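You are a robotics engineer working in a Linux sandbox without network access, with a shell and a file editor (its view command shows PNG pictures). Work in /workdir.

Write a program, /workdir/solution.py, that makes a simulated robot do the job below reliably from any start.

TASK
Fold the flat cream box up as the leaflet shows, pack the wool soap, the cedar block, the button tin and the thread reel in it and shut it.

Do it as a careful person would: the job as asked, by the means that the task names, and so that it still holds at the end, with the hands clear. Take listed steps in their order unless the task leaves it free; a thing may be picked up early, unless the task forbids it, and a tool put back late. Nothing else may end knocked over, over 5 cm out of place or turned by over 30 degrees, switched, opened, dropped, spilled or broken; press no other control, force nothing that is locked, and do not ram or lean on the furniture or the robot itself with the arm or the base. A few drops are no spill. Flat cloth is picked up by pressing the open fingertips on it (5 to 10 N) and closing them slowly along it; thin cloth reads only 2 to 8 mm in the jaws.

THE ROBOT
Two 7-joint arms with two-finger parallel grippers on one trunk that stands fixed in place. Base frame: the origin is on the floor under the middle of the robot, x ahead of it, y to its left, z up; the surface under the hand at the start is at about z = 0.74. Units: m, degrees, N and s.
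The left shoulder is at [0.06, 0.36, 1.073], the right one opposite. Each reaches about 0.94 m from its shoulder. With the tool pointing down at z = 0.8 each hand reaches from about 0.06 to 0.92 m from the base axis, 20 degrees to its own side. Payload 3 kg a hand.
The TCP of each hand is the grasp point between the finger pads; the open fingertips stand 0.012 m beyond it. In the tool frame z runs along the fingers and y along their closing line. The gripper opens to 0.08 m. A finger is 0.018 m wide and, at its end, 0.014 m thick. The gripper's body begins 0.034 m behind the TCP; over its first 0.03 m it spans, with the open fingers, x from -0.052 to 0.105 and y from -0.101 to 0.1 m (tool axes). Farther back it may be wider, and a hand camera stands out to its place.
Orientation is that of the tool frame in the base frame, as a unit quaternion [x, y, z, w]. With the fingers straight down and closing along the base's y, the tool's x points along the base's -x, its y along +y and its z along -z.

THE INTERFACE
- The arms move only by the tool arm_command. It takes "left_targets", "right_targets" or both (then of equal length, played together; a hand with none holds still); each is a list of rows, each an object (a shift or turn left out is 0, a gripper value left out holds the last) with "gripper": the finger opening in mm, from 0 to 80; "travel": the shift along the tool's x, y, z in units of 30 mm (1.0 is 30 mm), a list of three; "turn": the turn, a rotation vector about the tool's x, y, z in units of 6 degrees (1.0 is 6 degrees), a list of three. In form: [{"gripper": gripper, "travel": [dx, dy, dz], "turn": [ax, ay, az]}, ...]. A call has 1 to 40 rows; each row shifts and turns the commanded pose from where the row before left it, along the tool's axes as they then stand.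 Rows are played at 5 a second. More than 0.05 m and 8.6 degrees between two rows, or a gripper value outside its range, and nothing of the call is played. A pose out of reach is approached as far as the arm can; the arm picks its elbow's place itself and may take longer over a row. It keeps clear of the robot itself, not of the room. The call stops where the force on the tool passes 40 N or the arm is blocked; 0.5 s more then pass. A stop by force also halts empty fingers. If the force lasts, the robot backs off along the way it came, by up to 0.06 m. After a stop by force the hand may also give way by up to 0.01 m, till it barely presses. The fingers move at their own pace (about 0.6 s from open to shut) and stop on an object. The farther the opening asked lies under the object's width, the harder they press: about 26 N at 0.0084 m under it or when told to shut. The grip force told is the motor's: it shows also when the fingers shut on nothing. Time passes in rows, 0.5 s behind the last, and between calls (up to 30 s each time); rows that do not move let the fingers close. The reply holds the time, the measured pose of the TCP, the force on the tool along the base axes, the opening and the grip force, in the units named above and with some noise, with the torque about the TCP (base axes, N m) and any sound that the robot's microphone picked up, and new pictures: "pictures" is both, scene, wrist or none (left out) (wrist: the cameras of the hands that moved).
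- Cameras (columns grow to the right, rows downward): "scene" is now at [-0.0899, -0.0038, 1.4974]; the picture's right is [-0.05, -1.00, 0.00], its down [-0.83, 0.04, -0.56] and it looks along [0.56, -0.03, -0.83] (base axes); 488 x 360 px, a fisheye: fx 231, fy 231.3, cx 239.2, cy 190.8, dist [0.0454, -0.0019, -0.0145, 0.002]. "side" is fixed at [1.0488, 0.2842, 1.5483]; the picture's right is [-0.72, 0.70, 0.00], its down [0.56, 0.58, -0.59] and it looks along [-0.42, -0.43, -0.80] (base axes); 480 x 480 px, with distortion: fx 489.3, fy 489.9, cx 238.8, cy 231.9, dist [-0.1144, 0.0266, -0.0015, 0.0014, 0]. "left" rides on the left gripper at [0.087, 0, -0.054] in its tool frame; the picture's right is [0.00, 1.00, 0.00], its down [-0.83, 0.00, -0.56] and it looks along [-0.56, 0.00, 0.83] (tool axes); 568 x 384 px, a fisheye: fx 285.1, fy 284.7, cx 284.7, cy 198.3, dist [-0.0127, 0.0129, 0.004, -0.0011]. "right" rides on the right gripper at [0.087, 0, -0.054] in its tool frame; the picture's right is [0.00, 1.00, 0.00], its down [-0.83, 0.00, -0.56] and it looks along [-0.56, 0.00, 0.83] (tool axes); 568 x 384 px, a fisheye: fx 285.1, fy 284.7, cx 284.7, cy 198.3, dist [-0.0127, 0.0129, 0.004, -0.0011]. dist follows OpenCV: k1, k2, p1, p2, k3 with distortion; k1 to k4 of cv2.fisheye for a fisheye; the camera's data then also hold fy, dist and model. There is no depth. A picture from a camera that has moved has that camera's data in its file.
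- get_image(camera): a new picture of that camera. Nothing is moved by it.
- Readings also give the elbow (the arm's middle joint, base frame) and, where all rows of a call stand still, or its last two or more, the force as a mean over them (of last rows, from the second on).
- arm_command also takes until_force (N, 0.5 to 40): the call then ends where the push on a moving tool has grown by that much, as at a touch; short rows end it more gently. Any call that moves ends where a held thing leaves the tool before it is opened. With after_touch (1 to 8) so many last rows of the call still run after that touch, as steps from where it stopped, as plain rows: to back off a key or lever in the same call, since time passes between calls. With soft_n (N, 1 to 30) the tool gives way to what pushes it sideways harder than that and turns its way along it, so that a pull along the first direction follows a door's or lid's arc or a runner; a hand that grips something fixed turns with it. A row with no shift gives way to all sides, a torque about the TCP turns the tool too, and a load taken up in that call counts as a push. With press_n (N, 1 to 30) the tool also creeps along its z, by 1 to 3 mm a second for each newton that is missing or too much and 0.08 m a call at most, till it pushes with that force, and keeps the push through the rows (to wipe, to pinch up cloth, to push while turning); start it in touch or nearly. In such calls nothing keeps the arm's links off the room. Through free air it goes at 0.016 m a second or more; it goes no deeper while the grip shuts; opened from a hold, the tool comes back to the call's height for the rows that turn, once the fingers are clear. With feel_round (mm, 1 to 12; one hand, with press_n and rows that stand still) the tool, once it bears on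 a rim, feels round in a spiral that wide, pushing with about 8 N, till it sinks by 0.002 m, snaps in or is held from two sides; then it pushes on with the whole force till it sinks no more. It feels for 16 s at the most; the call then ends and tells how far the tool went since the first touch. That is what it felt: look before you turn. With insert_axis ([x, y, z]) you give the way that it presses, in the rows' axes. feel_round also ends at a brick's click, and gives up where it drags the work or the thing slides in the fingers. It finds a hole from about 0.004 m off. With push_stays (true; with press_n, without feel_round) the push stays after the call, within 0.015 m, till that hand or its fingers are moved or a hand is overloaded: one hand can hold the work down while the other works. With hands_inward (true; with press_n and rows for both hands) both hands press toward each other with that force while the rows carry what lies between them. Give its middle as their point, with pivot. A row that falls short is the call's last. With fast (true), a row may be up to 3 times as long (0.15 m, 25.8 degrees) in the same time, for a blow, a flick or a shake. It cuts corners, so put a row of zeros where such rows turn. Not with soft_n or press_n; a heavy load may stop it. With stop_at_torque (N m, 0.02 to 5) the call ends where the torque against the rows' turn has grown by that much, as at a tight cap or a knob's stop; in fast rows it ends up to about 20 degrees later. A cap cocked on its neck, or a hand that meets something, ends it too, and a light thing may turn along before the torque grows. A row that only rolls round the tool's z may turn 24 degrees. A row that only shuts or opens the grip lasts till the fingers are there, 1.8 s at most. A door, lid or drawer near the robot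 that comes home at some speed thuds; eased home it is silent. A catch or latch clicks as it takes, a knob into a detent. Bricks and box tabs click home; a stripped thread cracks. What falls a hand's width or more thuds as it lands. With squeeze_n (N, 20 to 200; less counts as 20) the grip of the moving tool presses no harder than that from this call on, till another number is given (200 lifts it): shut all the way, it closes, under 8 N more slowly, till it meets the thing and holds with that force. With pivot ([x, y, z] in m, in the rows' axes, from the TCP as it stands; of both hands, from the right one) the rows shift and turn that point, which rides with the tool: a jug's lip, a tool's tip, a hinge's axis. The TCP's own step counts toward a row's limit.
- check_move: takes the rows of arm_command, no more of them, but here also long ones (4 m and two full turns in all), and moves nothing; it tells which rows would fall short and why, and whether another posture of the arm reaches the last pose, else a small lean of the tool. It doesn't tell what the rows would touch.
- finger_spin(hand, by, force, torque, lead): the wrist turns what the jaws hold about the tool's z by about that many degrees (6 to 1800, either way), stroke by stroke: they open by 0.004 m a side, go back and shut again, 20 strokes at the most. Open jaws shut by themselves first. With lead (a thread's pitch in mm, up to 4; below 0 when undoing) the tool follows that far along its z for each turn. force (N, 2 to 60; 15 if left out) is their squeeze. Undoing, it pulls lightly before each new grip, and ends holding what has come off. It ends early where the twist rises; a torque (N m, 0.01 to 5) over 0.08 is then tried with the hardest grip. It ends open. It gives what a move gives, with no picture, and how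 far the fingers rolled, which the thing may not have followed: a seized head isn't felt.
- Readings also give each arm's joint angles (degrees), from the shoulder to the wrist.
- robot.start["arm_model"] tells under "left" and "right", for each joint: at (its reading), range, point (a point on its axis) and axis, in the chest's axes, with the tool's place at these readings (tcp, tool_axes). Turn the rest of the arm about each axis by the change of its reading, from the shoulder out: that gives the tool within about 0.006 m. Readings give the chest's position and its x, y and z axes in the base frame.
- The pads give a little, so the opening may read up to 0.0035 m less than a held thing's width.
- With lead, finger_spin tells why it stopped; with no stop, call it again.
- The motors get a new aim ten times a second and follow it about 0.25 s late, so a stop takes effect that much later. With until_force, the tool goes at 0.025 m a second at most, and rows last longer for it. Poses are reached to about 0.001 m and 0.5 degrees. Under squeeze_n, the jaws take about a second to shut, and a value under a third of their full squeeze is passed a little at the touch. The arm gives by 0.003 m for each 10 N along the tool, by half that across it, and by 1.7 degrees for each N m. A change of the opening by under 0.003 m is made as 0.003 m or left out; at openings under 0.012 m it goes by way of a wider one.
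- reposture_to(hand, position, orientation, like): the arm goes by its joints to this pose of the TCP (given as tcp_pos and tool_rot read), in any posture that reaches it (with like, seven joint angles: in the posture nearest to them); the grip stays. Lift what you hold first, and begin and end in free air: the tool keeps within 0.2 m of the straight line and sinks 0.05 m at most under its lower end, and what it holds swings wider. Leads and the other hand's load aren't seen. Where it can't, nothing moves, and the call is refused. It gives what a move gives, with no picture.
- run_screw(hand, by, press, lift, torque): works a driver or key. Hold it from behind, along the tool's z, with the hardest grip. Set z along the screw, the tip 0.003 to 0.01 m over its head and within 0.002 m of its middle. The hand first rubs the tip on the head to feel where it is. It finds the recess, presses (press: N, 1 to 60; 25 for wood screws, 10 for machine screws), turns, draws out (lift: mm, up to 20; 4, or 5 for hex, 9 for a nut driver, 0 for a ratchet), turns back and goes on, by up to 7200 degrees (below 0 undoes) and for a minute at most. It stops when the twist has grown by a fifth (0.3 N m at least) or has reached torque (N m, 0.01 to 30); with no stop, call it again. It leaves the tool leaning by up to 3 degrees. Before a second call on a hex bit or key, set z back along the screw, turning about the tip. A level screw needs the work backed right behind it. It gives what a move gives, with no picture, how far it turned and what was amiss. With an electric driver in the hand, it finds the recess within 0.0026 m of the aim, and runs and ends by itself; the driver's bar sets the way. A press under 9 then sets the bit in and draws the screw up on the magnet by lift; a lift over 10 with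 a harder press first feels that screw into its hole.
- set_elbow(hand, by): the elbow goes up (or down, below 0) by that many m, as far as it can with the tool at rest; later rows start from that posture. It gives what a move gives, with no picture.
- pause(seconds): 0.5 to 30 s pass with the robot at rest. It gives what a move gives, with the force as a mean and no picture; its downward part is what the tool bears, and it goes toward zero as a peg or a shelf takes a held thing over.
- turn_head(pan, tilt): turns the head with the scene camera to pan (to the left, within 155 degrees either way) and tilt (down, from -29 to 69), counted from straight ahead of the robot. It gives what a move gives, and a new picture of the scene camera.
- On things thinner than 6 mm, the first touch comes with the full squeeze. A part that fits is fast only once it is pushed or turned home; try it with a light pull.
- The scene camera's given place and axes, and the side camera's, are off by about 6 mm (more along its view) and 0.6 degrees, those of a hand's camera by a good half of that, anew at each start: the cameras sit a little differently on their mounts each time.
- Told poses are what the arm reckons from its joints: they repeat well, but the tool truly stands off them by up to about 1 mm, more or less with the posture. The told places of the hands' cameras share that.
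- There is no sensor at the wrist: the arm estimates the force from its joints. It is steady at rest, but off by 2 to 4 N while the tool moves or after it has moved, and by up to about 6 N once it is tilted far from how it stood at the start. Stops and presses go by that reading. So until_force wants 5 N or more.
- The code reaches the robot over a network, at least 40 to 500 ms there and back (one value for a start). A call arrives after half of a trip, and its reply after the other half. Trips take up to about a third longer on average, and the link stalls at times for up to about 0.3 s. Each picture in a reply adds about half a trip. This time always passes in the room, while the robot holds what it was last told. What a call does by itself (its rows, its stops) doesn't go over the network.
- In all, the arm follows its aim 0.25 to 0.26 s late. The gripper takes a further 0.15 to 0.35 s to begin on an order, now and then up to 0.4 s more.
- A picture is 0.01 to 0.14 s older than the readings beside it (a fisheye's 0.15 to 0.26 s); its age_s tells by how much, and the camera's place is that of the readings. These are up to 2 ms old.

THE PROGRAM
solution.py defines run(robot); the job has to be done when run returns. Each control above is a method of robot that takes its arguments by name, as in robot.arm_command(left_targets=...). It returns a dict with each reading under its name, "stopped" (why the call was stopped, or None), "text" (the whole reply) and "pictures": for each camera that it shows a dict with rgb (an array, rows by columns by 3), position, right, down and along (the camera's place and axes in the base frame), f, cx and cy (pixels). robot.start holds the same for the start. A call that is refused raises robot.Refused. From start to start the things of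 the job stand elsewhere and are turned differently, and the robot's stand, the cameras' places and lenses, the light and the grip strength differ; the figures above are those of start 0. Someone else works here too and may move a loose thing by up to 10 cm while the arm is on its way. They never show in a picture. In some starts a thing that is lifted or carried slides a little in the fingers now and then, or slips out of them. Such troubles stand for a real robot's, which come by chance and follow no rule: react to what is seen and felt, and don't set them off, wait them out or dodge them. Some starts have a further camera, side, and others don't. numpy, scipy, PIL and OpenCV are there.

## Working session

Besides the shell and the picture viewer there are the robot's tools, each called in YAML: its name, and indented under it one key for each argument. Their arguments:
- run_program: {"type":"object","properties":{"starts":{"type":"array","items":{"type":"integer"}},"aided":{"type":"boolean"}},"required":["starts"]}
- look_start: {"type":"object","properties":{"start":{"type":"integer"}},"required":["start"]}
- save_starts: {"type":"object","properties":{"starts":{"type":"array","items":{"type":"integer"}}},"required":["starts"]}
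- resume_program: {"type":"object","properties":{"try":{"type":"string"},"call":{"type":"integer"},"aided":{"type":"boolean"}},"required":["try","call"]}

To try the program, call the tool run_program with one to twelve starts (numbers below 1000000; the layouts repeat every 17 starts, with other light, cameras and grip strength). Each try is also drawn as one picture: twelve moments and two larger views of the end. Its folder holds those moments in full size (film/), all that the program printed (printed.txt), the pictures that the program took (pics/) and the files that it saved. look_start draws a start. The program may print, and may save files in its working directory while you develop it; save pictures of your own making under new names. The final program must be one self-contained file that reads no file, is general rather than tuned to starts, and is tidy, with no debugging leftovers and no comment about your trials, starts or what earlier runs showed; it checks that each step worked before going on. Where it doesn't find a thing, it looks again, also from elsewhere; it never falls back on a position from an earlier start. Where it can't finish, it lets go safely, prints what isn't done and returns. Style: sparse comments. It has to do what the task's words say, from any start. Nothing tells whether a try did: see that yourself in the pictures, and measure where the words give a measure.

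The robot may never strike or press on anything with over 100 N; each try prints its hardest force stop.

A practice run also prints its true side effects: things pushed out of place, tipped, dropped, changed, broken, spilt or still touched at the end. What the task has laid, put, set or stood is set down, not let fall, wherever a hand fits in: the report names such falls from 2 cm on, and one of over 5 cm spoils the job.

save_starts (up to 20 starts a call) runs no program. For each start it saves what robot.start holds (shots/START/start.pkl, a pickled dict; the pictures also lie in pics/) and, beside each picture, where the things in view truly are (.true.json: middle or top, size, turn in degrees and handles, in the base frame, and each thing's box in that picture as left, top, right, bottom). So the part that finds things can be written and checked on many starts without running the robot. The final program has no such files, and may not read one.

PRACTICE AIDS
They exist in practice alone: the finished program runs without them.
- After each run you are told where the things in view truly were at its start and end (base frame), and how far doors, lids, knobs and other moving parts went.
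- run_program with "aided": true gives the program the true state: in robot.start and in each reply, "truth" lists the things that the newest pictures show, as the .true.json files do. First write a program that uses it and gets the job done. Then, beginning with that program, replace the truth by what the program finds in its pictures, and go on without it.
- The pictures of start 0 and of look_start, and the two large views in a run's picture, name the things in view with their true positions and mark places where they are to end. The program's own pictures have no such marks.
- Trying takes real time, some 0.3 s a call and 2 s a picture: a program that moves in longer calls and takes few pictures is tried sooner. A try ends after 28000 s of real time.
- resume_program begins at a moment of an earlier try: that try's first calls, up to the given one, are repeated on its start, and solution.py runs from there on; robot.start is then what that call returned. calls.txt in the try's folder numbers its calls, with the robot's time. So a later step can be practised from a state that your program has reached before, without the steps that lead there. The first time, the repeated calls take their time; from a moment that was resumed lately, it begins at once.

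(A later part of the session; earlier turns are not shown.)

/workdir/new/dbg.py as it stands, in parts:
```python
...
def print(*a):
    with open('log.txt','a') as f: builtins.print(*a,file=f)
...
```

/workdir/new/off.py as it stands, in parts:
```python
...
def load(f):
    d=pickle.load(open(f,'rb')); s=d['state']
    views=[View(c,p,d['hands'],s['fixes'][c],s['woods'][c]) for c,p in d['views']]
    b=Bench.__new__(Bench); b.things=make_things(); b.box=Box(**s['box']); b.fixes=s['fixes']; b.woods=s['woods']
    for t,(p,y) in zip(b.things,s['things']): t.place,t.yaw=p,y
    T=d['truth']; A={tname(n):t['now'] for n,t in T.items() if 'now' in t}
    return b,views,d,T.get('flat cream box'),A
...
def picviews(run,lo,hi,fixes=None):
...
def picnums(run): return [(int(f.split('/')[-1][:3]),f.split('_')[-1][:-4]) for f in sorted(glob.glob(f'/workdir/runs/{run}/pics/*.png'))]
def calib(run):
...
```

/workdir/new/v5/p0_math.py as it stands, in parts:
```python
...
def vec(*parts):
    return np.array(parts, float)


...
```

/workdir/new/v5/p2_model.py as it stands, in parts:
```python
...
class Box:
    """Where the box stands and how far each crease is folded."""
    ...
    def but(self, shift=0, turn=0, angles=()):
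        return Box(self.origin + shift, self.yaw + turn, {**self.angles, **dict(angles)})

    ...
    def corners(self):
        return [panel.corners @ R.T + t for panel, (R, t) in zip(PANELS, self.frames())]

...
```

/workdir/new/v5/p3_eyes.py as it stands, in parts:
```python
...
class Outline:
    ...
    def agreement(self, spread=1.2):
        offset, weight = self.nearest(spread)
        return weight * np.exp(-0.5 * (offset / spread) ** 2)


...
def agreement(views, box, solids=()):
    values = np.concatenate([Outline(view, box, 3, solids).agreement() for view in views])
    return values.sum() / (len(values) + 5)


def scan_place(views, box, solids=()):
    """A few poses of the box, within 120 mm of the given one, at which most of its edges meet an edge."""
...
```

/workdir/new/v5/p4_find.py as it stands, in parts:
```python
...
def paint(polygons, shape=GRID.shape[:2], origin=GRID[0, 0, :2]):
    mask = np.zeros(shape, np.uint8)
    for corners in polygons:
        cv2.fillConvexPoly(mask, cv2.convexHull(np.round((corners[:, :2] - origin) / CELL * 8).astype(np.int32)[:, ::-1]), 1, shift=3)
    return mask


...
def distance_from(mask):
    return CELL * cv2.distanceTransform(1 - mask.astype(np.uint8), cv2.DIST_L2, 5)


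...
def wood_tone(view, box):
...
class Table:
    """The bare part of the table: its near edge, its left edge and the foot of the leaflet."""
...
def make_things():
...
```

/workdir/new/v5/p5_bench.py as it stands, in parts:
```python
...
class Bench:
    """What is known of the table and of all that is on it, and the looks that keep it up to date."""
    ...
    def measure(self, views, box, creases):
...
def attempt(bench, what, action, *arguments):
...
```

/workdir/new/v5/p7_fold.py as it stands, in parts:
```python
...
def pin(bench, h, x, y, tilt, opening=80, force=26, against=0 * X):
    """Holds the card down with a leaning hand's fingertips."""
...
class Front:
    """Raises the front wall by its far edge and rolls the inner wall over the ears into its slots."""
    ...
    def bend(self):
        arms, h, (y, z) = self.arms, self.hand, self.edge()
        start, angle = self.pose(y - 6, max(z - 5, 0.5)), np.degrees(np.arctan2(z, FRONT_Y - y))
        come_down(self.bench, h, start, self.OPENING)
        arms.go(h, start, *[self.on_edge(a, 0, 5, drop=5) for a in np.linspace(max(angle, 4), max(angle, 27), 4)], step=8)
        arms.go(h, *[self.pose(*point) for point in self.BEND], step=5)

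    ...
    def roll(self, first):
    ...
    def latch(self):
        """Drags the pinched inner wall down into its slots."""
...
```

View /workdir/runs/174_start142/film.png

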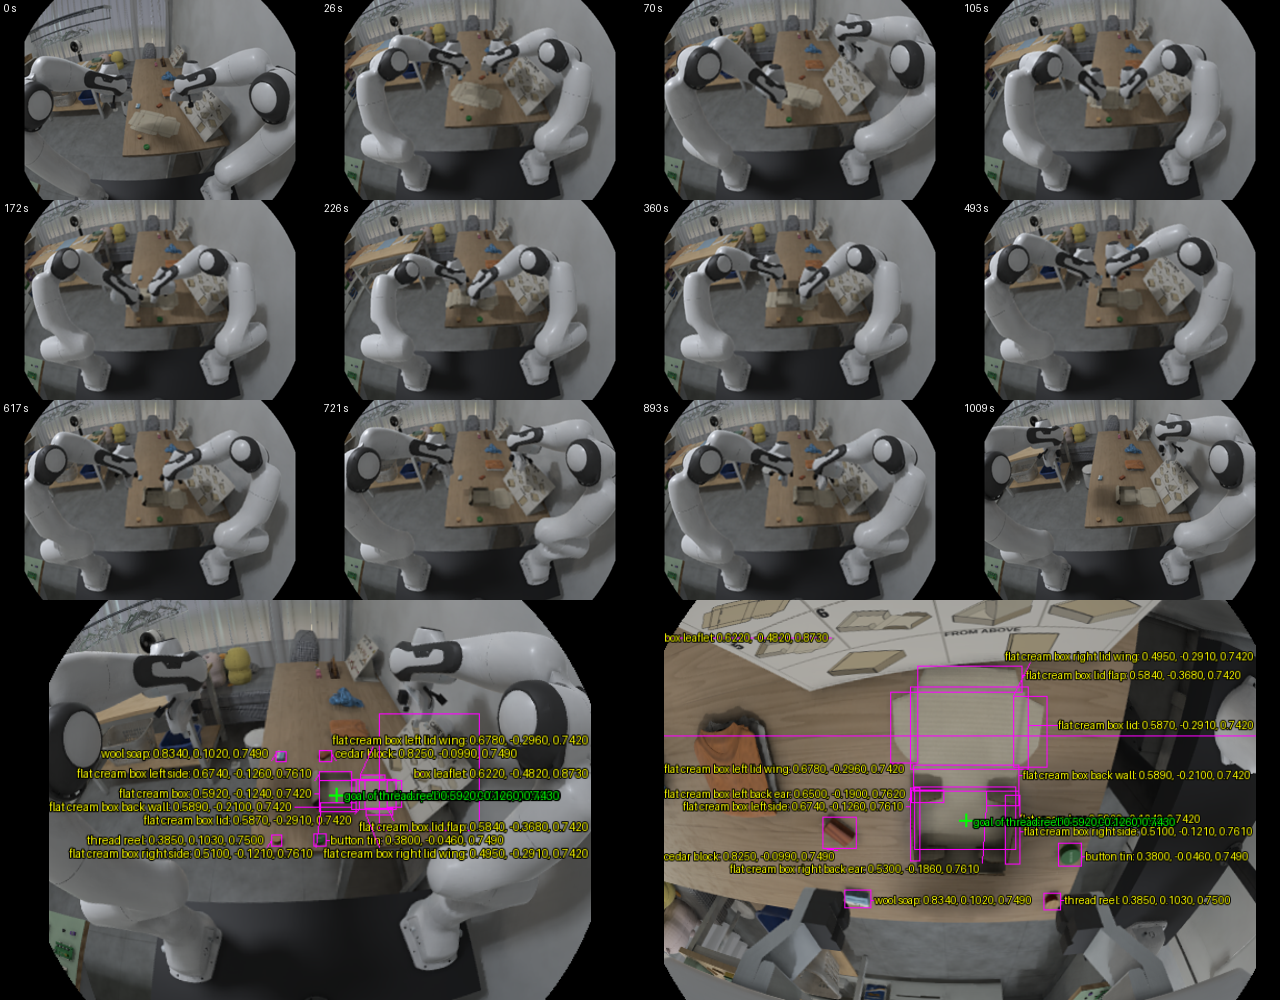

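```bash
cd /workdir/new && sed -n '36,103p;137,320p' p7_fold.py
```

```text
class Fold:
    """Folds a flat panel up: a finger's side lifts its edge by friction, then pushes it over from behind."""

    def __init__(self, bench, h, name, length, camera, places, leans=(14, 20), opening=0):
        self.bench, self.arms, self.box, self.hand = bench, bench.arms, bench.box, h
        panel = PANELS[NAMES.index(name)]
        self.hinge, self.out, self.length = panel.hinge * (1, 1, 0), panel.out, length
        self.camera, self.places, self.leans, self.opening = camera, places, leans, opening
        self.corner = outer_corner(upright(camera), -self.out, opening, 8)
        self.shift = 0

    def pose(self, grip, point, tilt):
        tilt = min(tilt, 0.4 * tilt) if self.opening else tilt
        R = lean(self.out, tilt) @ lean(self.camera, self.leans[grip]) @ upright(self.camera)
        return self.box.pose(self.hinge + self.places[grip] + (point[0] + self.shift) * self.out + point[1] * Z, R, self.corner)

    def on_edge(self, grip, angle, tilt, push, drop=0, down=0):
        point = wall_point(angle, self.length) - drop * cs(90 - tilt)
        force = self.box.axes @ (vec(self.out, Z).T @ cs(angle)) * push + down * Z
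        return self.arms.loaded(self.hand, self.pose(grip, point, tilt), force)

    def key_poses(self):
        return [self.pose(0, (self.length + 8, 0), -3), self.pose(0, (self.length + 4, 22), 6),
                self.pose(1, (self.length + 2, 20), 10), self.pose(1, wall_point(150, 0.72 * self.length), 0)]

    def feel_edge(self, pushes):
        arms, h = self.arms, self.hand
        start = self.pose(0, (self.length + 4, 0), -3)
        come_down(self.bench, h, start, self.opening)
        arms.go(h, up(start, 2), arms.loaded(h, start, 3 * Z), step=5)
        for push in pushes:
            arms.go(h, self.on_edge(0, 0, -3, push, down=3), step=3)
            p, R = arms.pose(h)
            off = (self.box.local(p + R @ self.corner) - self.hinge) @ self.out - self.shift - self.length
            self.shift += off
            if push == pushes[-1] and off > -0.8:
                return
        raise Failed('the edge is not where it was seen')

    def lift(self, push):
        """Tells whether the edge stayed on the finger."""
        arms, h = self.arms, self.hand
        self.feel_edge((7, push, push, push))
        arms.go(h, *[self.on_edge(0, angle, np.interp(angle, [8, 42], [-3, 8]), push) for angle in range(4, 47, 6)])
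        held = arms.lag(h) @ self.box.axes @ self.out > 2
        arms.go(h, self.pose(0, (self.length + 4, 22), 5), self.pose(1, (self.length + 6, 14), 0))
        return held

    def push_over(self, start, top, dwell):
        arms, h, length = self.arms, self.hand, self.length
        x, z = wall_point(start, length)
        drop = np.clip(z - 1, 0, 0.36 * length)
        behind, way = self.pose(1, (x + 6, z - drop), 0), []
        if np.linalg.norm(behind[0] - arms.aim[h][0]) > 25:
            come_down(self.bench, h, behind, self.opening)
        arms.go(h, behind, behind, behind, self.on_edge(1, start, 0, 7, drop), step=3)
        for angle in np.arange(start, min(85, top), 7):
            way.append(self.on_edge(1, angle, np.interp(angle, [20, 45, 60, 90], [0, 10, 10, 0]),
                                    np.interp(angle, [35, 70], [9, 0]), np.interp(angle, [45, 75], [drop, 0.28 * length])))
        for angle in np.linspace(min(92, top), top, int(max(top - 92, 0) / 8) + 2):
            force = self.box.axes @ (vec(self.out, Z).T @ cs(angle - 90)) * np.interp(angle, [92, 140], [4, 8])
            way.append(arms.loaded(h, self.pose(1, wall_point(angle, 0.72 * length), 0), force))
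        arms.go(h, *way, step=8)
        arms.wait(dwell)
        back = [self.pose(1, wall_point(angle, 0.72 * length), 0) for angle in np.linspace(top, 60, 6)]
        arms.go(h, *back, self.pose(1, (0.8 * length, 55), 0))



def fold_sides(bench):
    for s, side in SIDES.items():
        def stances():
            return [(Fold(bench, h, side + ' side', SIDE_HEIGHT, bench.side(h), (12 * bench.side(h), 42 * bench.side(h))),
                     holder, (-14 * s, 50 * bench.side(holder)[1]), 80) for h, holder in (HANDS, HANDS[::-1])]

        fold_panel(bench, side + ' side', 0, stances, 82)


def sweep_ear(bench, h, s, top=155):
    """A fingertip swings the ear at this hand's end of a side wall round into the box."""
    arms, box, end = bench.arms, bench.box, bench.side(h)
    c, n = cs(box.angles[SIDES[s] + ' side'])
    along, inward = vec(s * c, 0, n), vec(-s * n, 0, c)

    def pose(angle, gap=0, height=None):
        ear, face = vec(end, inward).T @ cs(angle), vec(end, inward).T @ cs(angle + 90)
        radius = np.interp(angle, [-40, 0, 55, 90, 150], [24, 35, 35, 28, 30])
        radius -= vec(12, 8.5, 0) * np.clip(2 * face, -1, 1) @ ear
        point = s * SIDE_X * X + EAR_Y * end + 14 * along + radius * ear - (1.5 + gap + np.abs(face) @ (12, 8.5, 0)) * face
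        point[2] = height or np.interp(angle, [40, 115], [8, 15])
        return box.pose(point, lean(s * X, np.interp(angle, [40, 80], [9, 0])) @ lean(end, 10) @ upright(end))

    come_down(bench, h, pose(-45, 6), 0)
    arms.go(h, pose(-45, 6), *map(pose, np.linspace(-35, top, 15)), step=12)
    arms.wait(3)
    arms.go(h, *map(pose, np.linspace(top, 60, 5)), pose(60, height=65))


def straighten(bench, h, s):
    """Nudges a side wall upright."""
    end = bench.side(h)
    R, corner = lean(end, 10) @ upright(end), outer_corner(upright(end), -s * X, x=8)
    way = [(97, 60), (97, 29), (86, 29), (81, 29), (81, 29), (92, 29), (92, 60)]
    bench.arms.go(h, *[bench.box.pose(vec(s * x, 35 * end[1], z), R, corner) for x, z in way], step=12)


def fold_ears(bench):
    for end, h, holder, hold in ((' back ear', bench.back, bench.front, (-58, 14, 70)),
                                 (' front ear', bench.front, bench.back, (130, 12, 80))):
        def action(count):
            pin(bench, holder, 0, *hold, force=20)
            for s, side in SIDES.items():
                if bench.box.angles[side + end] < 80:
                    sweep_ear(bench, h, s, 155 + 3 * min(count, 2))
                    if h == bench.front:
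                        straighten(bench, h, s)

        creases = {side + end: (-36, 120) for side in SIDES.values()}
        persist(bench, 'folding the ears', 0, {**{side + ' side': (72, 100) for side in SIDES.values()}, **creases},
                lambda angles: min(angles[name] for name in creases) >= 80, action, 4)


class Front:
    """Raises the front wall by its far edge and rolls the inner wall over the ears into its slots."""

    LENGTH = FRONT_HEIGHT + RIM_WIDTH + INNER_HEIGHT
    OPENING = 44
    BEND = ((-132.2, 42.4, 0), (-121.6, 49.8, 0), (-106.9, 55.6, 0), (-98, 60.9, 0), (-86.6, 64.9, 3),
            (-75.3, 67, 6), (-65.6, 66.9, 6), (-55.6, 64.9, 5), (-48.5, 61.4, 4))
    ROLL = ((-51, 54, -92), (-46, 47, -85), (-43, 41, -80), (-42, 33, -76), (-42, 26, -73), (-42, 19, -70),
            (-42, 13, -70), (-42, 8, -70), (-47, 8, -69), (-52, 8, -68), (-57, 8, -67), (-60, 8, -65))
    GATHER = ((-85, 27, 32, 50), (-76, 29, 32, 42), (-71, 29, 30, 34), (-71, 28, 18, 28))

    def __init__(self, bench):
        self.bench, self.arms, self.box, self.hand = bench, bench.arms, bench.box, bench.front
        self.R, self.shift = upright(toward_robot(self.box)), 1.7

    def pose(self, y, z, tilt=0, opening=OPENING):
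        return self.box.pose(vec(0, y, z), lean(-Y, tilt) @ self.R, outer_corner(self.R, Y, opening)) + (opening,)

    def on_edge(self, angle, tilt, push, down=0, drop=0):
        x, z = wall_point(angle, self.LENGTH)
        force = self.box.axes @ (vec(-Y, Z).T @ cs(angle)) * push + down * Z
        return self.arms.loaded(self.hand, self.pose(FRONT_Y - x - self.shift, z - drop, tilt), force)

    def edge(self):
        R, t = self.box.frames()[NAMES.index('inner wall')]
        return self.box.local(R @ vec(0, FRONT_Y - self.LENGTH, 0) + t)[1:]

    def lift(self):
        arms, h = self.arms, self.hand
        start = self.pose(FRONT_Y - self.LENGTH - 5, 0, -3)
        come_down(self.bench, h, start, self.OPENING)
        arms.go(h, up(start, 2), arms.loaded(h, start, 3 * Z), step=5)
        for _ in range(3):
            arms.go(h, self.on_edge(0, -3, 7, down=3), step=3)
            p, R = arms.pose(h)
            edge = self.box.local(p + R @ outer_corner(self.R, Y, arms.opening(h)))[1]
            off = FRONT_Y - self.LENGTH - self.shift - edge
            self.shift += off
            if off > -0.8:
                break
        arms.go(h, *[self.on_edge(angle, np.interp(angle, [5, 40], [-3, 10]), np.interp(angle, [20, 45], [7, 5]))
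                     for angle in range(4, 45, 5)])
        arms.go(h, self.pose(-155, 45, 3))

    def bend(self):
        arms, h, (y, z) = self.arms, self.hand, self.edge()
        start, angle = self.pose(y - 6, max(z - 5, 0.5)), np.degrees(np.arctan2(z, FRONT_Y - y))
        come_down(self.bench, h, start, self.OPENING)
        arms.go(h, start, *[self.on_edge(a, 0, 5, drop=5) for a in np.linspace(max(angle, 4), max(angle, 27), 4)], step=8)
        arms.go(h, *[self.pose(*point) for point in self.BEND], step=5)

    def gather(self):
        """Raises a wall that has sprung back half rolled: the outer finger lifts it, the inner one bears on it."""
        x, z = wall_point(min(self.box.angles['front wall'], 50), FRONT_HEIGHT)
        way = [self.box.pose(vec(0, y, height), lean(-Y, tilt) @ self.R, outer_corner(self.R, -Y, opening - 2 * FINGER)) + (opening,)
               for y, height, tilt, opening in ((FRONT_Y - x - 9, max(z - 8, 1), 32, 58),) + self.GATHER]
        come_down(self.bench, self.hand, way[0], way[0][2])
        for pose in way:
            self.arms.go(self.hand, pose, step=4)

    def roll(self, first):
        arms, h, holder = self.arms, self.hand, self.bench.back
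        p, R = arms.pose(holder)
        arms.go(holder, *[(p + self.box.axes @ step, R) for step in ((0, 0, 4), (0, 35, 8), (0, 70, 70))], step=20)
        for inner, z, outer in self.ROLL[first:]:
            arms.go(h, self.pose(inner + FINGER, z, 0, inner - outer), step=4)
            if arms.force(h)[2] > 20:
                arms.go(h, up(arms.pose(h), 2), grip=60)
                raise Failed('the inner wall has caught on something')

    def straddle(self):
        self.arms.glide({self.bench.back: [self.box.pose(vec(0, 160, 170), upright(Y))]})
        come_down(self.bench, self.hand, self.pose(-29, 30, 0, 40), 40)

    def latch(self):
        """Drags the pinched inner wall down into its slots."""
        arms, h, pinch = self.arms, self.hand, self.arms.aim[self.hand]
        for force in (12, 20, 26, 30, 32):
            if arms.clicks < 2:
                arms.go(h, arms.loaded(h, up(pinch, -4), force * Z), step=3)
        arms.go(h, up(pinch, -5), step=4)
        arms.go(h, arms.aim[h], grip=60)
        arms.go(h, up(pinch, 62), step=10)


def fold_front(bench):
    """The front wall stays upright only once both its tabs have clicked home."""
    def holds(angles):
        return angles['front wall'] > 84 and (bench.arms.clicks >= 2 or len(pinches) > 4)

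    def action(count):
        front, angles = Front(bench), bench.box.angles
        if angles['front wall'] <= 84:
            pin(bench, bench.back, 0, 52, 24, 0, 24)
        if front.edge()[1] < 5 and angles['front wall'] < 30:
            return front.lift()
        if angles['front wall'] > 84:
            pinches.append(count)
            front.straddle()
            front.roll(6)
        elif angles['rim'] + angles['inner wall'] < 70:
            front.bend()
            front.roll(0)
        else:
            front.gather()
            front.roll(5)
        angles.update(TRAY)
        front.latch()

    pinches, creases = [], {'front wall': (0, 93), 'rim': (0, 100), 'inner wall': (0, 110)}
    persist(bench, 'rolling the front wall', -30, creases, holds, action, 12)
    bench.box.angles.update(TRAY)


def fold_wings(bench):
    for s, side in SIDES.items():
        def stances():
            return [(Fold(bench, bench.back, side + ' wing', WING_HEIGHT, Y, (187 * Y, 200 * Y)), bench.front, (-14 * s, 126), 80)]

        fold_panel(bench, side + ' wing', 150, stances, 90)


def fold_flap(bench):
    """The flap is left well short of square, so that it springs against the front wall when tucked in."""
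    def stances():
        near = toward_robot(bench.box)
        fold = Fold(bench, bench.back, 'flap', FLAP_HEIGHT, near, (54 * near, 54 * near), (12, 12), 70)
        return [(fold, bench.front, (-14 * near[0], 148), 50)]

    fold_panel(bench, 'flap', 150, stances, 44, 96, 0.5, 14)
```

```bash
cd /workdir/new && cat mkstate.py; grep -v arm_command ../runs/174_start142/calls.txt | awk '$1>140 && $1<380' | awk '{printf "%s:%s:%s ", $1,$2,substr($4,1,5)}'
```

```text
from off import *
def mkstate(run,call,lo,hi,guess,packed=True,angles={}):
    box0,fixes=calib(run)
    N=[x for x in picnums(run) if x[0]>0][1:]
    views,_=picviews(run,N[0][0],N[2][0],fixes)
    woods={v.camera:wood_tone(v,box0) for v in views}
    table=Table(views[0],box0,distance_from(paint(box0.corners()))<10)
    A={'right side':88,'left side':88,'right back ear':95,'left back ear':95,**TRAY,'right wing':95,'left wing':95,'flap':48,'back wall':36,**angles}
    box=Box((*guess[:2],box0.origin[2]),guess[2]).but(angles=A)
    views,_=picviews(run,lo,hi,fixes)
    b=Bench.__new__(Bench); b.things=make_things()
    best=None
    for g in scan_place(views,box):
        f=b.measure(views,g,{'back wall':(21,54)})
        a=agreement(views,f)
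        if not best or a>best[0]: best=a,f
    f=b.measure(views,best[1],{'back wall':(21,54),'right side':(72,100),'left side':(72,100),'right back ear':(70,120),'left back ear':(70,120),'right wing':(75,110),'left wing':(75,110),'flap':(36,60)})
    print(best[0],agreement(views,f),f.origin,f.yaw,{k:round(v) for k,v in f.angles.items()})
    model=pickle.load(open('/workdir/shots/0/start.pkl','rb'))['arm_model']
    d=dict(model=model,focus=None,fixes=fixes,woods=woods,box=vars(f),table={k:(np.minimum(v,255).astype(np.uint8) if k=='free' else v) for k,v in vars(table).items()},things=[(f.world(t.slot),f.yaw) for t in b.things],tips=[None]*4)
    d['focus']=40
    pickle.dump(d,open(f'/workdir/runs/{run}/state_{call}.pkl','wb'))
    return d
if __name__=='__main__':
    a=sys.argv; mkstate(a[1],int(a[2]),int(a[3]),int(a[4]),[float(x) for x in a[5:8]])
141:202.5:get_i 144:211.5:repos 145:211.7:get_i 146:211.9:get_i 162:251.5:pause 169:262.7:get_i 170:262.9:get_i 179:284.2:pause 185:300.3:pause 191:308.6:get_i 192:308.9:get_i 201:331.1:pause 209:353.6:pause 216:365.8:get_i 217:366.0:get_i 219:369.2:get_i 220:369.4:get_i 240:400.3:get_i 241:400.5:get_i 270:448.7:get_i 271:448.9:get_i 297:496.8:get_i 298:497.0:get_i 324:551.3:repos 325:551.4:get_i 326:551.6:get_i 329:564.4:set_e 353:608.9:repos 354:609.0:get_i 355:609.2:get_i 358:619.6:set_e 
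```

```bash
cd /workdir/new && cat off.py; sed -n '240,272p' ../runs/174_start142/calls.txt | awk '{printf "%s:%s:%s ", $1,$2,substr($4,1,5)}'; cd ../runs/174_start142/pics; ls | grep png | sed -n '38,52p'; python3 - <<'E'
import cv2,glob,numpy as np
fs=[sorted(glob.glob('%03d_*.png'%n))[0] for n in (257,280,312,341)]
im=[cv2.resize(cv2.convertScaleAbs(cv2.imread(f),alpha=1.6)[60:300,130:440],None,fx=2,fy=2) for f in fs]
cv2.imwrite('/workdir/v142.png',np.vstack([np.hstack(im[:2]),np.hstack(im[2:])])); print(fs)
E
```

```text
import glob,pickle,sys
src=''.join(open(f).read() for f in sorted(glob.glob('/workdir/new/p[0-9]_*.py')))
exec(src)
np.set_printoptions(precision=1,suppress=True,linewidth=200)
def tname(n): return n[15:].replace('lid wing','wing').replace('lid flap','flap').replace('wall top','rim')
def load(f):
    d=pickle.load(open(f,'rb')); s=d['state']
    views=[View(c,p,d['hands'],s['fixes'][c],s['woods'][c]) for c,p in d['views']]
    b=Bench.__new__(Bench); b.things=make_things(); b.box=Box(**s['box']); b.fixes=s['fixes']; b.woods=s['woods']
    for t,(p,y) in zip(b.things,s['things']): t.place,t.yaw=p,y
    T=d['truth']; A={tname(n):t['now'] for n,t in T.items() if 'now' in t}
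    return b,views,d,T.get('flat cream box'),A
def draw(views,box,name,scale=2):
    from PIL import Image
    out=[]
    for v in views:
        im=cv2.resize(v.picture['rgb'],None,fx=scale,fy=scale,interpolation=cv2.INTER_CUBIC)
        o=Outline(v,box,3); ag=o.agreement()
        for p,a in zip(v.project(o.points),ag): cv2.circle(im,tuple(int(round((c+0.5)*scale-0.5)) for c in p),1,(0,255,0) if a>0.5 else (255,0,0),-1)
        out.append(im[:, 110*scale:460*scale])
    Image.fromarray(np.hstack(out)).save(name)
def picviews(run,lo,hi,fixes=None):
    import json
    from PIL import Image
    fixes=fixes or {c:np.zeros(6) for c in CAMERAS}; woods={c:np.zeros(3) for c in CAMERAS}; P=[]
    for f in sorted(glob.glob(f'/workdir/runs/{run}/pics/*.png')):
        n,c=f.split('/')[-1][:-4].split('_')
        if lo<=int(n)<=hi and c!='side':
            p=json.load(open(f[:-3]+'json')); p['rgb']=np.array(Image.open(f).convert('RGB')); P.append((int(n),c,p))
    def hand(p):
        R=vec(p['right'],p['down'],p['along']).T@vec((0,1,0),(-0.8264,0,-0.5631),CAMERA_AXIS); return 1000*vec(*p['position'])-R@CAMERA_PLACE,R,80
    return [View(c,p,[hand(min((q for q in P if q[1]==h),key=lambda q:abs(q[0]-n))[2]) for h in HANDS],fixes[c],woods[c]) for n,c,p in P],fixes
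def loadstate(f):
    s=pickle.load(open(f,'rb')); s=s.get('state',s)
    b=Bench.__new__(Bench); b.things=make_things(); b.box=Box(**s['box']); b.fixes=s['fixes']; b.woods=s['woods']
    b.table=Table.__new__(Table); vars(b.table).update(s['table']); b.arms=Arms.__new__(Arms)
    for t,(p,y) in zip(b.things,s['things']): t.place,t.yaw=p,y
    for t,k in zip(b.things,s.get('tips',[])): t.tip=k and Tip(*k)
    return b
def picnums(run): return [(int(f.split('/')[-1][:3]),f.split('_')[-1][:-4]) for f in sorted(glob.glob(f'/workdir/runs/{run}/pics/*.png'))]
def calib(run):
    N=[x for x in picnums(run) if x[0]>0][1:]
    k=3
    while k<13 and N[k][1]=='left' and N[k+1]==(N[k][0]+1,'right'): k+=2
    views,fixes=picviews(run,N[0][0],N[k-1][0]); box=None
    for guess in box_guesses(views[0],Box((620,-20,740),180),range(0,360,3)):
        for view in views[1:3]:
            b=fit_box([view],box_guesses(view,guess,[guess.yaw],40)[0],PLACE_DOUBT,WIDE_FIT)
            if box is None and agreement([view],b)>0.55: box=b
    for view in views[:3]: view.fix[:3]=view.told@(box.origin-box_guesses(view,box,[box.yaw],40)[0].origin)
    box=fit_box(views[:3],box,{**PLACE_DOUBT,**MOUNT_DOUBT},WIDE_FIT)
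    return fit_box(views,box,{'z':1.5,**PLACE_DOUBT,**MOUNT_DOUBT},WIDE_FIT),fixes
240:400.3:get_i 241:400.5:get_i 242:404.0:arm_c 243:405.2:arm_c 244:406.2:arm_c 245:408.9:arm_c 246:410.9:arm_c 247:412.4:arm_c 248:413.9:arm_c 249:415.3:arm_c 250:416.6:arm_c 251:419.2:arm_c 252:420.9:arm_c 253:426.8:arm_c 254:428.9:arm_c 255:430.3:arm_c 256:431.5:arm_c 257:432.7:arm_c 258:434.0:arm_c 259:435.0:arm_c 260:436.5:arm_c 261:437.6:arm_c 262:438.9:arm_c 263:440.2:arm_c 264:441.0:arm_c 265:442.7:arm_c 266:444.6:arm_c 267:446.1:arm_c 268:447.3:arm_c 269:448.6:arm_c 270:448.7:get_i 271:448.9:get_i 272:452.4:arm_c 167_scene.png
168_left.png
169_right.png
173_left.png
174_right.png
201_left.png
202_right.png
226_left.png
227_right.png
254_left.png
255_right.png
257_left.png
258_right.png
280_left.png
281_right.png
['257_left.png', '280_left.png', '312_left.png', '341_left.png']
```

View /workdir/v142.png

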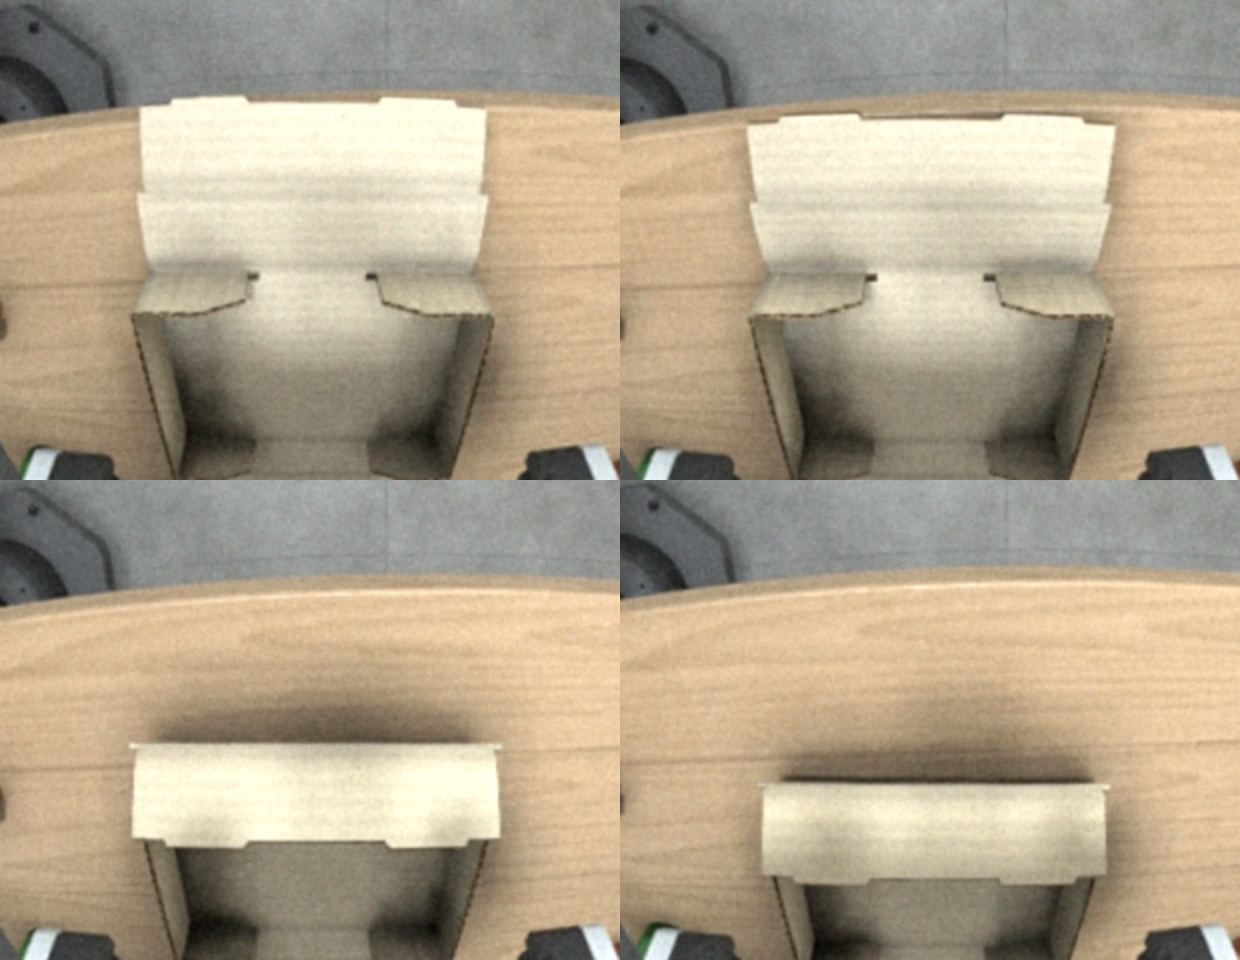

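```bash
cd /workdir/new && cat > mks2.py <<'E'
from off import *
def mk(run,call,lo,hi,guess,A,creases,things,focus):
    box0,fixes=calib(run); print('calib',box0.origin,box0.yaw,fixes)
    N=[x for x in picnums(run) if x[0]>0][1:]
    views,_=picviews(run,N[0][0],N[2][0],fixes)
    woods={v.camera:wood_tone(v,box0) for v in views}
    table=Table(views[0],box0,distance_from(paint(box0.corners()))<10)
    box=Box((*guess[:2],box0.origin[2]),guess[2]).but(angles=A)
    views,_=picviews(run,lo,hi,fixes)
    for v in views: v.wood[:]=woods[v.camera]
    b=Bench.__new__(Bench); b.things=make_things(); best=None
    for g in scan_place(views,box):
        f=b.measure(views,g,creases); a=agreement(views,f)
        if not best or a>best[0]: best=a,f
    f=best[1]; print(best[0],f.origin,f.yaw,{k:round(v) for k,v in f.angles.items()})
    model=pickle.load(open('/workdir/shots/0/start.pkl','rb'))['arm_model']
    d=dict(model=model,focus=focus,fixes=fixes,woods=woods,box=vars(f),table={k:(np.minimum(v,255).astype(np.uint8) if k=='free' else v) for k,v in vars(table).items()},things=[(vec(x,y,f.origin[2]),w) for x,y,w in things],tips=[None]*4)
    pickle.dump(d,open(f'/workdir/runs/{run}/state_{call}.pkl','wb'))
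E
python3 -c "
from mks2 import *
print([t.name for t in make_things()])
A={s+p:88 for s in ('right','left') for p in (' side',' back ear',' front ear')}; A['front wall']=20
mk('174_start142',241,280,281,(585,60),A,{},[],0) if 0 else mk('174_start142',241,280,281,(585,60,179),A,{'front wall': (0, 93), 'rim': (0, 100), 'inner wall': (0, 110)},[(834,102,171),(825,-99,134),(380,-46,0),(385,103,0)],-30)
"
cat > extra.py <<'E'
def front1(bench):
    PICS[0]=['scene','left']
    front, angles = Front(bench), bench.box.angles
    def action():
        pin(bench, bench.back, 0, 52, 24, 0, 24)
        front.bend(); front.roll(0); front.latch()
    attempt(bench,'front',action)
STAGES=[front1]
E
./bld 174_start142 241 front1 front1
```

```text
['wool soap', 'cedar block', 'button tin', 'thread reel']
calib [641.9  13.5 740.3] 157.4056071398681 {'scene': array([ 2.4, -1.5,  0.7, -0.5, -0.1,  0.3]), 'left': array([-1.5, -3.4,  1.4,  0. ,  0.2, -0.1]), 'right': array([ 2.3, -1.5,  1.1, -0.3,  0.2, -0.9])}
0.7205113142543969 [580.8  54.9 740.3] 177.49470258394072 {'front wall': 12, 'rim': 0, 'inner wall': 0, 'back wall': 0, 'lid': 0, 'flap': 0, 'right tab': 0, 'right side': 88, 'right back ear': 88, 'right front ear': 88, 'right wing': 0, 'left tab': 0, 'left side': 88, 'left back ear': 88, 'left front ear': 88, 'left wing': 0}
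```

resume_program:
  try: "174_start142"
  call: 241
  aided: true

```text
start 142: the program ran to its end; ended at 461 s after 88 calls; force stops 0; side effects: none; picture: runs/175_start142/film.png
truly, at the start (base frame, m): flat cream box middle [0.642, 0.014, 0.741], turned 157.0 degrees; wool soap middle [0.834, 0.102, 0.749], turned 171.0 degrees; flat cream box inside top [0.641, 0.012, 0.743], turned 157.0 degrees; cedar block middle [0.825, -0.099, 0.749], turned 134.0 degrees; button tin middle [0.393, 0.032, 0.749], turned 109.0 degrees; thread reel middle [0.484, 0.082, 0.75], turned 93.0 degrees; flat cream box lid flap middle [0.547, -0.211, 0.741], turned to 0.0 degrees (shut 90.0, open 0.0); flat cream box right front ear middle [0.583, 0.133, 0.741], turned to -0.0 degrees (shut 90.0, open 0.0); box leaflet middle [0.616, -0.431, 0.873], turned -165.0 degrees; flat cream box lid middle [0.577, -0.141, 0.741], turned to -0.0 degrees (shut 90.0, open 0.0); flat cream box right lid wing middle [0.492, -0.107, 0.741], turned to 0.0 degrees (shut 90.0, open 0.0); flat cream box left lid wing middle [0.66, -0.178, 0.741], turned to 0.0 degrees (shut 90.0, open 0.0); flat cream box right side middle [0.549, 0.053, 0.741], turned to 0.0 degrees (shut 90.0, open 0.0); flat cream box inner wall middle [0.693, 0.135, 0.741], turned to 0.0 degrees (shut 90.0, open 0.0); flat cream box wall top middle [0.685, 0.114, 0.741], turned to -0.0 degrees (shut 90.0, open 0.0); flat cream box front wall middle [0.676, 0.093, 0.741], turned to -0.0 degrees (shut 90.0, open 0.0)
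truly, at the end (base frame, m): flat cream box middle [0.584, 0.055, 0.742], turned 178.0 degrees; wool soap middle [0.834, 0.102, 0.749], turned 171.0 degrees; flat cream box inside top [0.583, 0.053, 0.743], turned 178.0 degrees; cedar block middle [0.825, -0.099, 0.749], turned 134.0 degrees; button tin middle [0.38, -0.046, 0.749], turned 104.0 degrees; thread reel middle [0.385, 0.103, 0.75], turned 93.0 degrees; flat cream box wall top middle [0.586, 0.118, 0.781], turned to 81.2 degrees (shut 90.0, open 0.0); flat cream box inner wall middle [0.586, 0.114, 0.762], turned to 97.7 degrees (shut 90.0, open 0.0); flat cream box front wall middle [0.586, 0.121, 0.761], turned to 89.3 degrees (shut 90.0, open 0.0); flat cream box right front ear middle [0.529, 0.12, 0.761], turned to 89.5 degrees (shut 90.0, open 0.0); flat cream box left front ear middle [0.644, 0.116, 0.762], turned to 89.5 degrees (shut 90.0, open 0.0); flat cream box back wall middle [0.58, -0.032, 0.742], turned to -0.0 degrees (shut 90.0, open 0.0); flat cream box lid middle [0.577, -0.113, 0.742], turned to 0.0 degrees (shut 90.0, open 0.0); flat cream box right back ear middle [0.522, -0.007, 0.761], turned to 88.1 degrees (shut 90.0, open 0.0); flat cream box left back ear middle [0.641, -0.012, 0.761], turned to 88.4 degrees (shut 90.0, open 0.0); flat cream box right side middle [0.502, 0.058, 0.761], turned to 89.4 degrees (shut 90.0, open 0.0)
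truly, parts that move: flat cream box lid flap turns from 90 (shut) to 0 (open) degrees: 0 at the start, 0 to 0 on the way, 0 at the end; flat cream box right front ear turns from 90 (shut) to 0 (open) degrees: -0 at the start, -45.1 to 156.7 on the way, 89.5 at the end; flat cream box lid turns from 90 (shut) to 0 (open) degrees: -0 at the start, -0 to 0.1 on the way, 0 at the end; flat cream box right lid wing turns from 90 (shut) to 0 (open) degrees: 0 at the start, 0 to 0.1 on the way, 0.1 at the end; flat cream box left lid wing turns from 90 (shut) to 0 (open) degrees: 0 at the start, 0 to 0.1 on the way, 0.1 at the end; flat cream box right side turns from 90 (shut) to 0 (open) degrees: 0 at the start, 0 to 150.5 on the way, 89.4 at the end; flat cream box inner wall turns from 90 (shut) to 0 (open) degrees: 0 at the start, 0 to 107.9 on the way, 97.7 at the end; flat cream box wall top turns from 90 (shut) to 0 (open) degrees: -0 at the start, -0 to 98.3 on the way, 81.2 at the end
```

```bash
cd /workdir/new && ./tr "pin|bend|roll|latch" 24 | cut -c1-230
```

```text
14:43:37
=== 175_start142
  front1 329  | H306; H309; NOTE 312 click, click
   
255 412 pin R[0.3 45.1 6.7] lag[-1.5 0.3 9.9] F[1 5 24] | [-0.1 -1.1] 0 
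273 424 bend L[-0.3 -177.8 32.2] lag[-0.5 -1.5 0.2] F[-1 -3 -0] r F[-1 4 24] | [-0.1 -2.1] 0 front=23 inner=2 rim=3
276 431 bend L[-0.5 -82.8 60.2] lag[-0.5 0.4 1.2] F[1 -2 4] r F[-1 4 24] | [-1.1 -1.1] 0 front=75 inner=11 rim=60
279 433 roll R[-0.4 114.9 75.9] lag[0.4 0.1 -0.6] F[-4 0 -2] | [-1.1 -0.1] 0 front=73 inner=10 rim=63
282 435 roll L[-1.3 -71.5 55.7] lag[-1.3 0 1.7] F[0 0 4] | [-1.2 0.9] 0 front=80 inner=10 rim=70
285 437 roll L[-1.2 -65.3 47.9] lag[-1.2 0.2 0.9] F[0 0 6] | [-1.2 0.9] 0 front=83 inner=10 rim=80
288 438 roll L[-1.2 -61.6 43 ] lag[-1.2 -0.1 2 ] F[2 -1 5] | [-1.2 0.9] 0 front=88 inner=9 Lfe=91 rim=83
291 440 roll L[-1.2 -59 35.9] lag[-1.2 0 2.9] F[-1 1 9] | [-1.2 0.9] 0 front=89 inner=11 Lfe=91 rim=97
294 441 roll L[-1.6 -57.2 30.4] lag[-1.6 0.3 4.4] F[1 0 11] | [-1.1 -0.1] 0 front=89 inner=24 Lfe=91 rim=98
297 443 roll L[-0.6 -55 21.1] lag[-0.5 0.9 2.1] F[-1 3 7] | [-1.1 -2.1] 0 front=90 inner=38 rim=98
300 445 roll L[-1.2 -55.7 15.6] lag[-1.1 0.3 2.6] F[0 0 8] | [-2 -3.2] 0 front=90 inner=46 rim=98
303 447 roll L[-1.7 -56.1 10.6] lag[-1.6 -0.1 2.6] F[0 1 7] | [-2 -3.2] 0 front=90 inner=51 rim=98
306 449 roll L[-0.6 -57.8 9.8] lag[0 0 0] F[-1 0 2] | [-1.1 -1.1] 0 front=88 inner=79 rim=80
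309 451 roll L[-0.7 -60.8 8.7] lag[0 0 0] F[1 -1 3] | [-1.1 -0.1] 0 front=89 inner=101 rim=78
312 452 roll L[0.1 -62.2 7.6] lag[0.2 -0.2 -0.4] F[1 1 1] | [-1.1 -0.1] 0 front=89 inner=99 rim=80
315 454 roll L[0.3 -62.5 7.5] lag[0.3 0 -0.5] F[1 1 -1] | [-1.1 -0.1] 1 front=90 inner=99 rim=81
318 455 latch L[-1 -61.9 7.6] lag[-1 0.6 4.6] F[3 1 8] | [-2.2 0.8] 1 front=90 inner=99 rim=81
321 457 latch L[-1 -61.9 7.5] lag[-1 0.6 4.5] F[2 0 -0] | [-3.1 -0.2] 1 front=89 inner=98 rim=81
324 460 latch L[0.1 -62.7 70.5] lag[0.2 -0.2 0.5] F[-3 0 -1] | [-3.1 -0.2] 1 front=89 inner=98 rim=81
```

```bash
cd /workdir/new && ls ../runs/174_start142/ && cat p0*.py p1*.py p2*.py probe.tpl > ../solution.py
```

```text
calls.txt
film
film.png
pics
printed.txt
solution.py
state_241.pkl
```

resume_program:
  try: "174_start142"
  call: 258
  aided: true

```text
start 142: the program ran to its end; ended at 436 s after 4 calls; force stops 0; side effects: care box inner is still touched; picture: runs/176_start142/film.png
truly, at the start (base frame, m): flat cream box middle [0.642, 0.014, 0.741], turned 157.0 degrees; wool soap middle [0.834, 0.102, 0.749], turned 171.0 degrees; flat cream box inside top [0.641, 0.012, 0.743], turned 157.0 degrees; cedar block middle [0.825, -0.099, 0.749], turned 134.0 degrees; button tin middle [0.393, 0.032, 0.749], turned 109.0 degrees; thread reel middle [0.484, 0.082, 0.75], turned 93.0 degrees; flat cream box lid flap middle [0.547, -0.211, 0.741], turned to 0.0 degrees (shut 90.0, open 0.0); flat cream box right front ear middle [0.583, 0.133, 0.741], turned to -0.0 degrees (shut 90.0, open 0.0); box leaflet middle [0.616, -0.431, 0.873], turned -165.0 degrees; flat cream box lid middle [0.577, -0.141, 0.741], turned to -0.0 degrees (shut 90.0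, open 0.0); flat cream box right lid wing middle [0.492, -0.107, 0.741], turned to 0.0 degrees (shut 90.0, open 0.0); flat cream box left lid wing middle [0.66, -0.178, 0.741], turned to 0.0 degrees (shut 90.0, open 0.0); flat cream box right side middle [0.549, 0.053, 0.741], turned to 0.0 degrees (shut 90.0, open 0.0); flat cream box inner wall middle [0.693, 0.135, 0.741], turned to 0.0 degrees (shut 90.0, open 0.0); flat cream box wall top middle [0.685, 0.114, 0.741], turned to -0.0 degrees (shut 90.0, open 0.0); flat cream box front wall middle [0.676, 0.093, 0.741], turned to -0.0 degrees (shut 90.0, open 0.0)
truly, at the end (base frame, m): flat cream box middle [0.582, 0.053, 0.741], turned 177.0 degrees; wool soap middle [0.834, 0.102, 0.749], turned 171.0 degrees; flat cream box inside top [0.582, 0.051, 0.743], turned 177.0 degrees; cedar block middle [0.825, -0.099, 0.749], turned 134.0 degrees; button tin middle [0.38, -0.046, 0.749], turned 104.0 degrees; thread reel middle [0.385, 0.103, 0.75], turned 93.0 degrees; flat cream box wall top middle [0.585, 0.118, 0.78], turned to 98.4 degrees (shut 90.0, open 0.0); flat cream box inner wall middle [0.584, 0.096, 0.774], turned to 11.1 degrees (shut 90.0, open 0.0); flat cream box front wall middle [0.585, 0.121, 0.761], turned to 86.8 degrees (shut 90.0, open 0.0); flat cream box right front ear middle [0.528, 0.119, 0.761], turned to 90.2 degrees (shut 90.0, open 0.0); flat cream box left front ear middle [0.642, 0.113, 0.761], turned to 90.2 degrees (shut 90.0, open 0.0); flat cream box back wall middle [0.577, -0.033, 0.742], turned to 0.0 degrees (shut 90.0, open 0.0); flat cream box lid middle [0.573, -0.114, 0.742], turned to -0.0 degrees (shut 90.0, open 0.0); flat cream box right back ear middle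 [0.519, -0.008, 0.761], turned to 88.3 degrees (shut 90.0, open 0.0); flat cream box right side middle [0.5, 0.057, 0.761], turned to 90.2 degrees (shut 90.0, open 0.0); flat cream box left back ear middle [0.638, -0.014, 0.761], turned to 88.6 degrees (shut 90.0, open 0.0)
truly, parts that move: flat cream box lid flap turns from 90 (shut) to 0 (open) degrees: 0 at the start, 0 to 0 on the way, 0 at the end; flat cream box right front ear turns from 90 (shut) to 0 (open) degrees: -0 at the start, -0 to 90.2 on the way, 90.2 at the end; flat cream box lid turns from 90 (shut) to 0 (open) degrees: -0 at the start, -0 to -0 on the way, -0 at the end; flat cream box right lid wing turns from 90 (shut) to 0 (open) degrees: 0 at the start, 0 to 0.1 on the way, 0.1 at the end; flat cream box left lid wing turns from 90 (shut) to 0 (open) degrees: 0 at the start, 0 to 0.1 on the way, 0.1 at the end; flat cream box right side turns from 90 (shut) to 0 (open) degrees: 0 at the start, 0 to 90.2 on the way, 90.2 at the end; flat cream box inner wall turns from 90 (shut) to 0 (open) degrees: 0 at the start, 0 to 11.1 on the way, 11.1 at the end; flat cream box wall top turns from 90 (shut) to 0 (open) degrees: -0 at the start, -0 to 98.4 on the way, 98.4 at the end
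box [582.  53. 740.] 177.0
left tip [  1.  -60.5  36.7] z [0.0, 0.0, -1.0] F [ 0.2 -0.8  9.2] g 0.0336 [4.3, 34.5, 19.8, 118.9, -22.1, 30.2, 37.3] [0.2999, 0.314, 1.2898]
right tip [  1.  113.6  77.5] z [-0.0, -0.41, -0.91] F [-2.7  1.1 -0.2] g 0.0 [-15.6, 36.5, 41.3, 125.7, -2.0, 16.2, -68.3] [0.3041, -0.3721, 1.2899]
{'wall top': 98.3, 'inner wall': 11.1, 'front wall': 86.6, 'right front ear': 90.1, 'left front ear': 90.1, 'back wall': 0.0, 'lid': -0.0, 'right back ear': 88.3, 'left back ear': 88.6, 'right side': 90.1}
```

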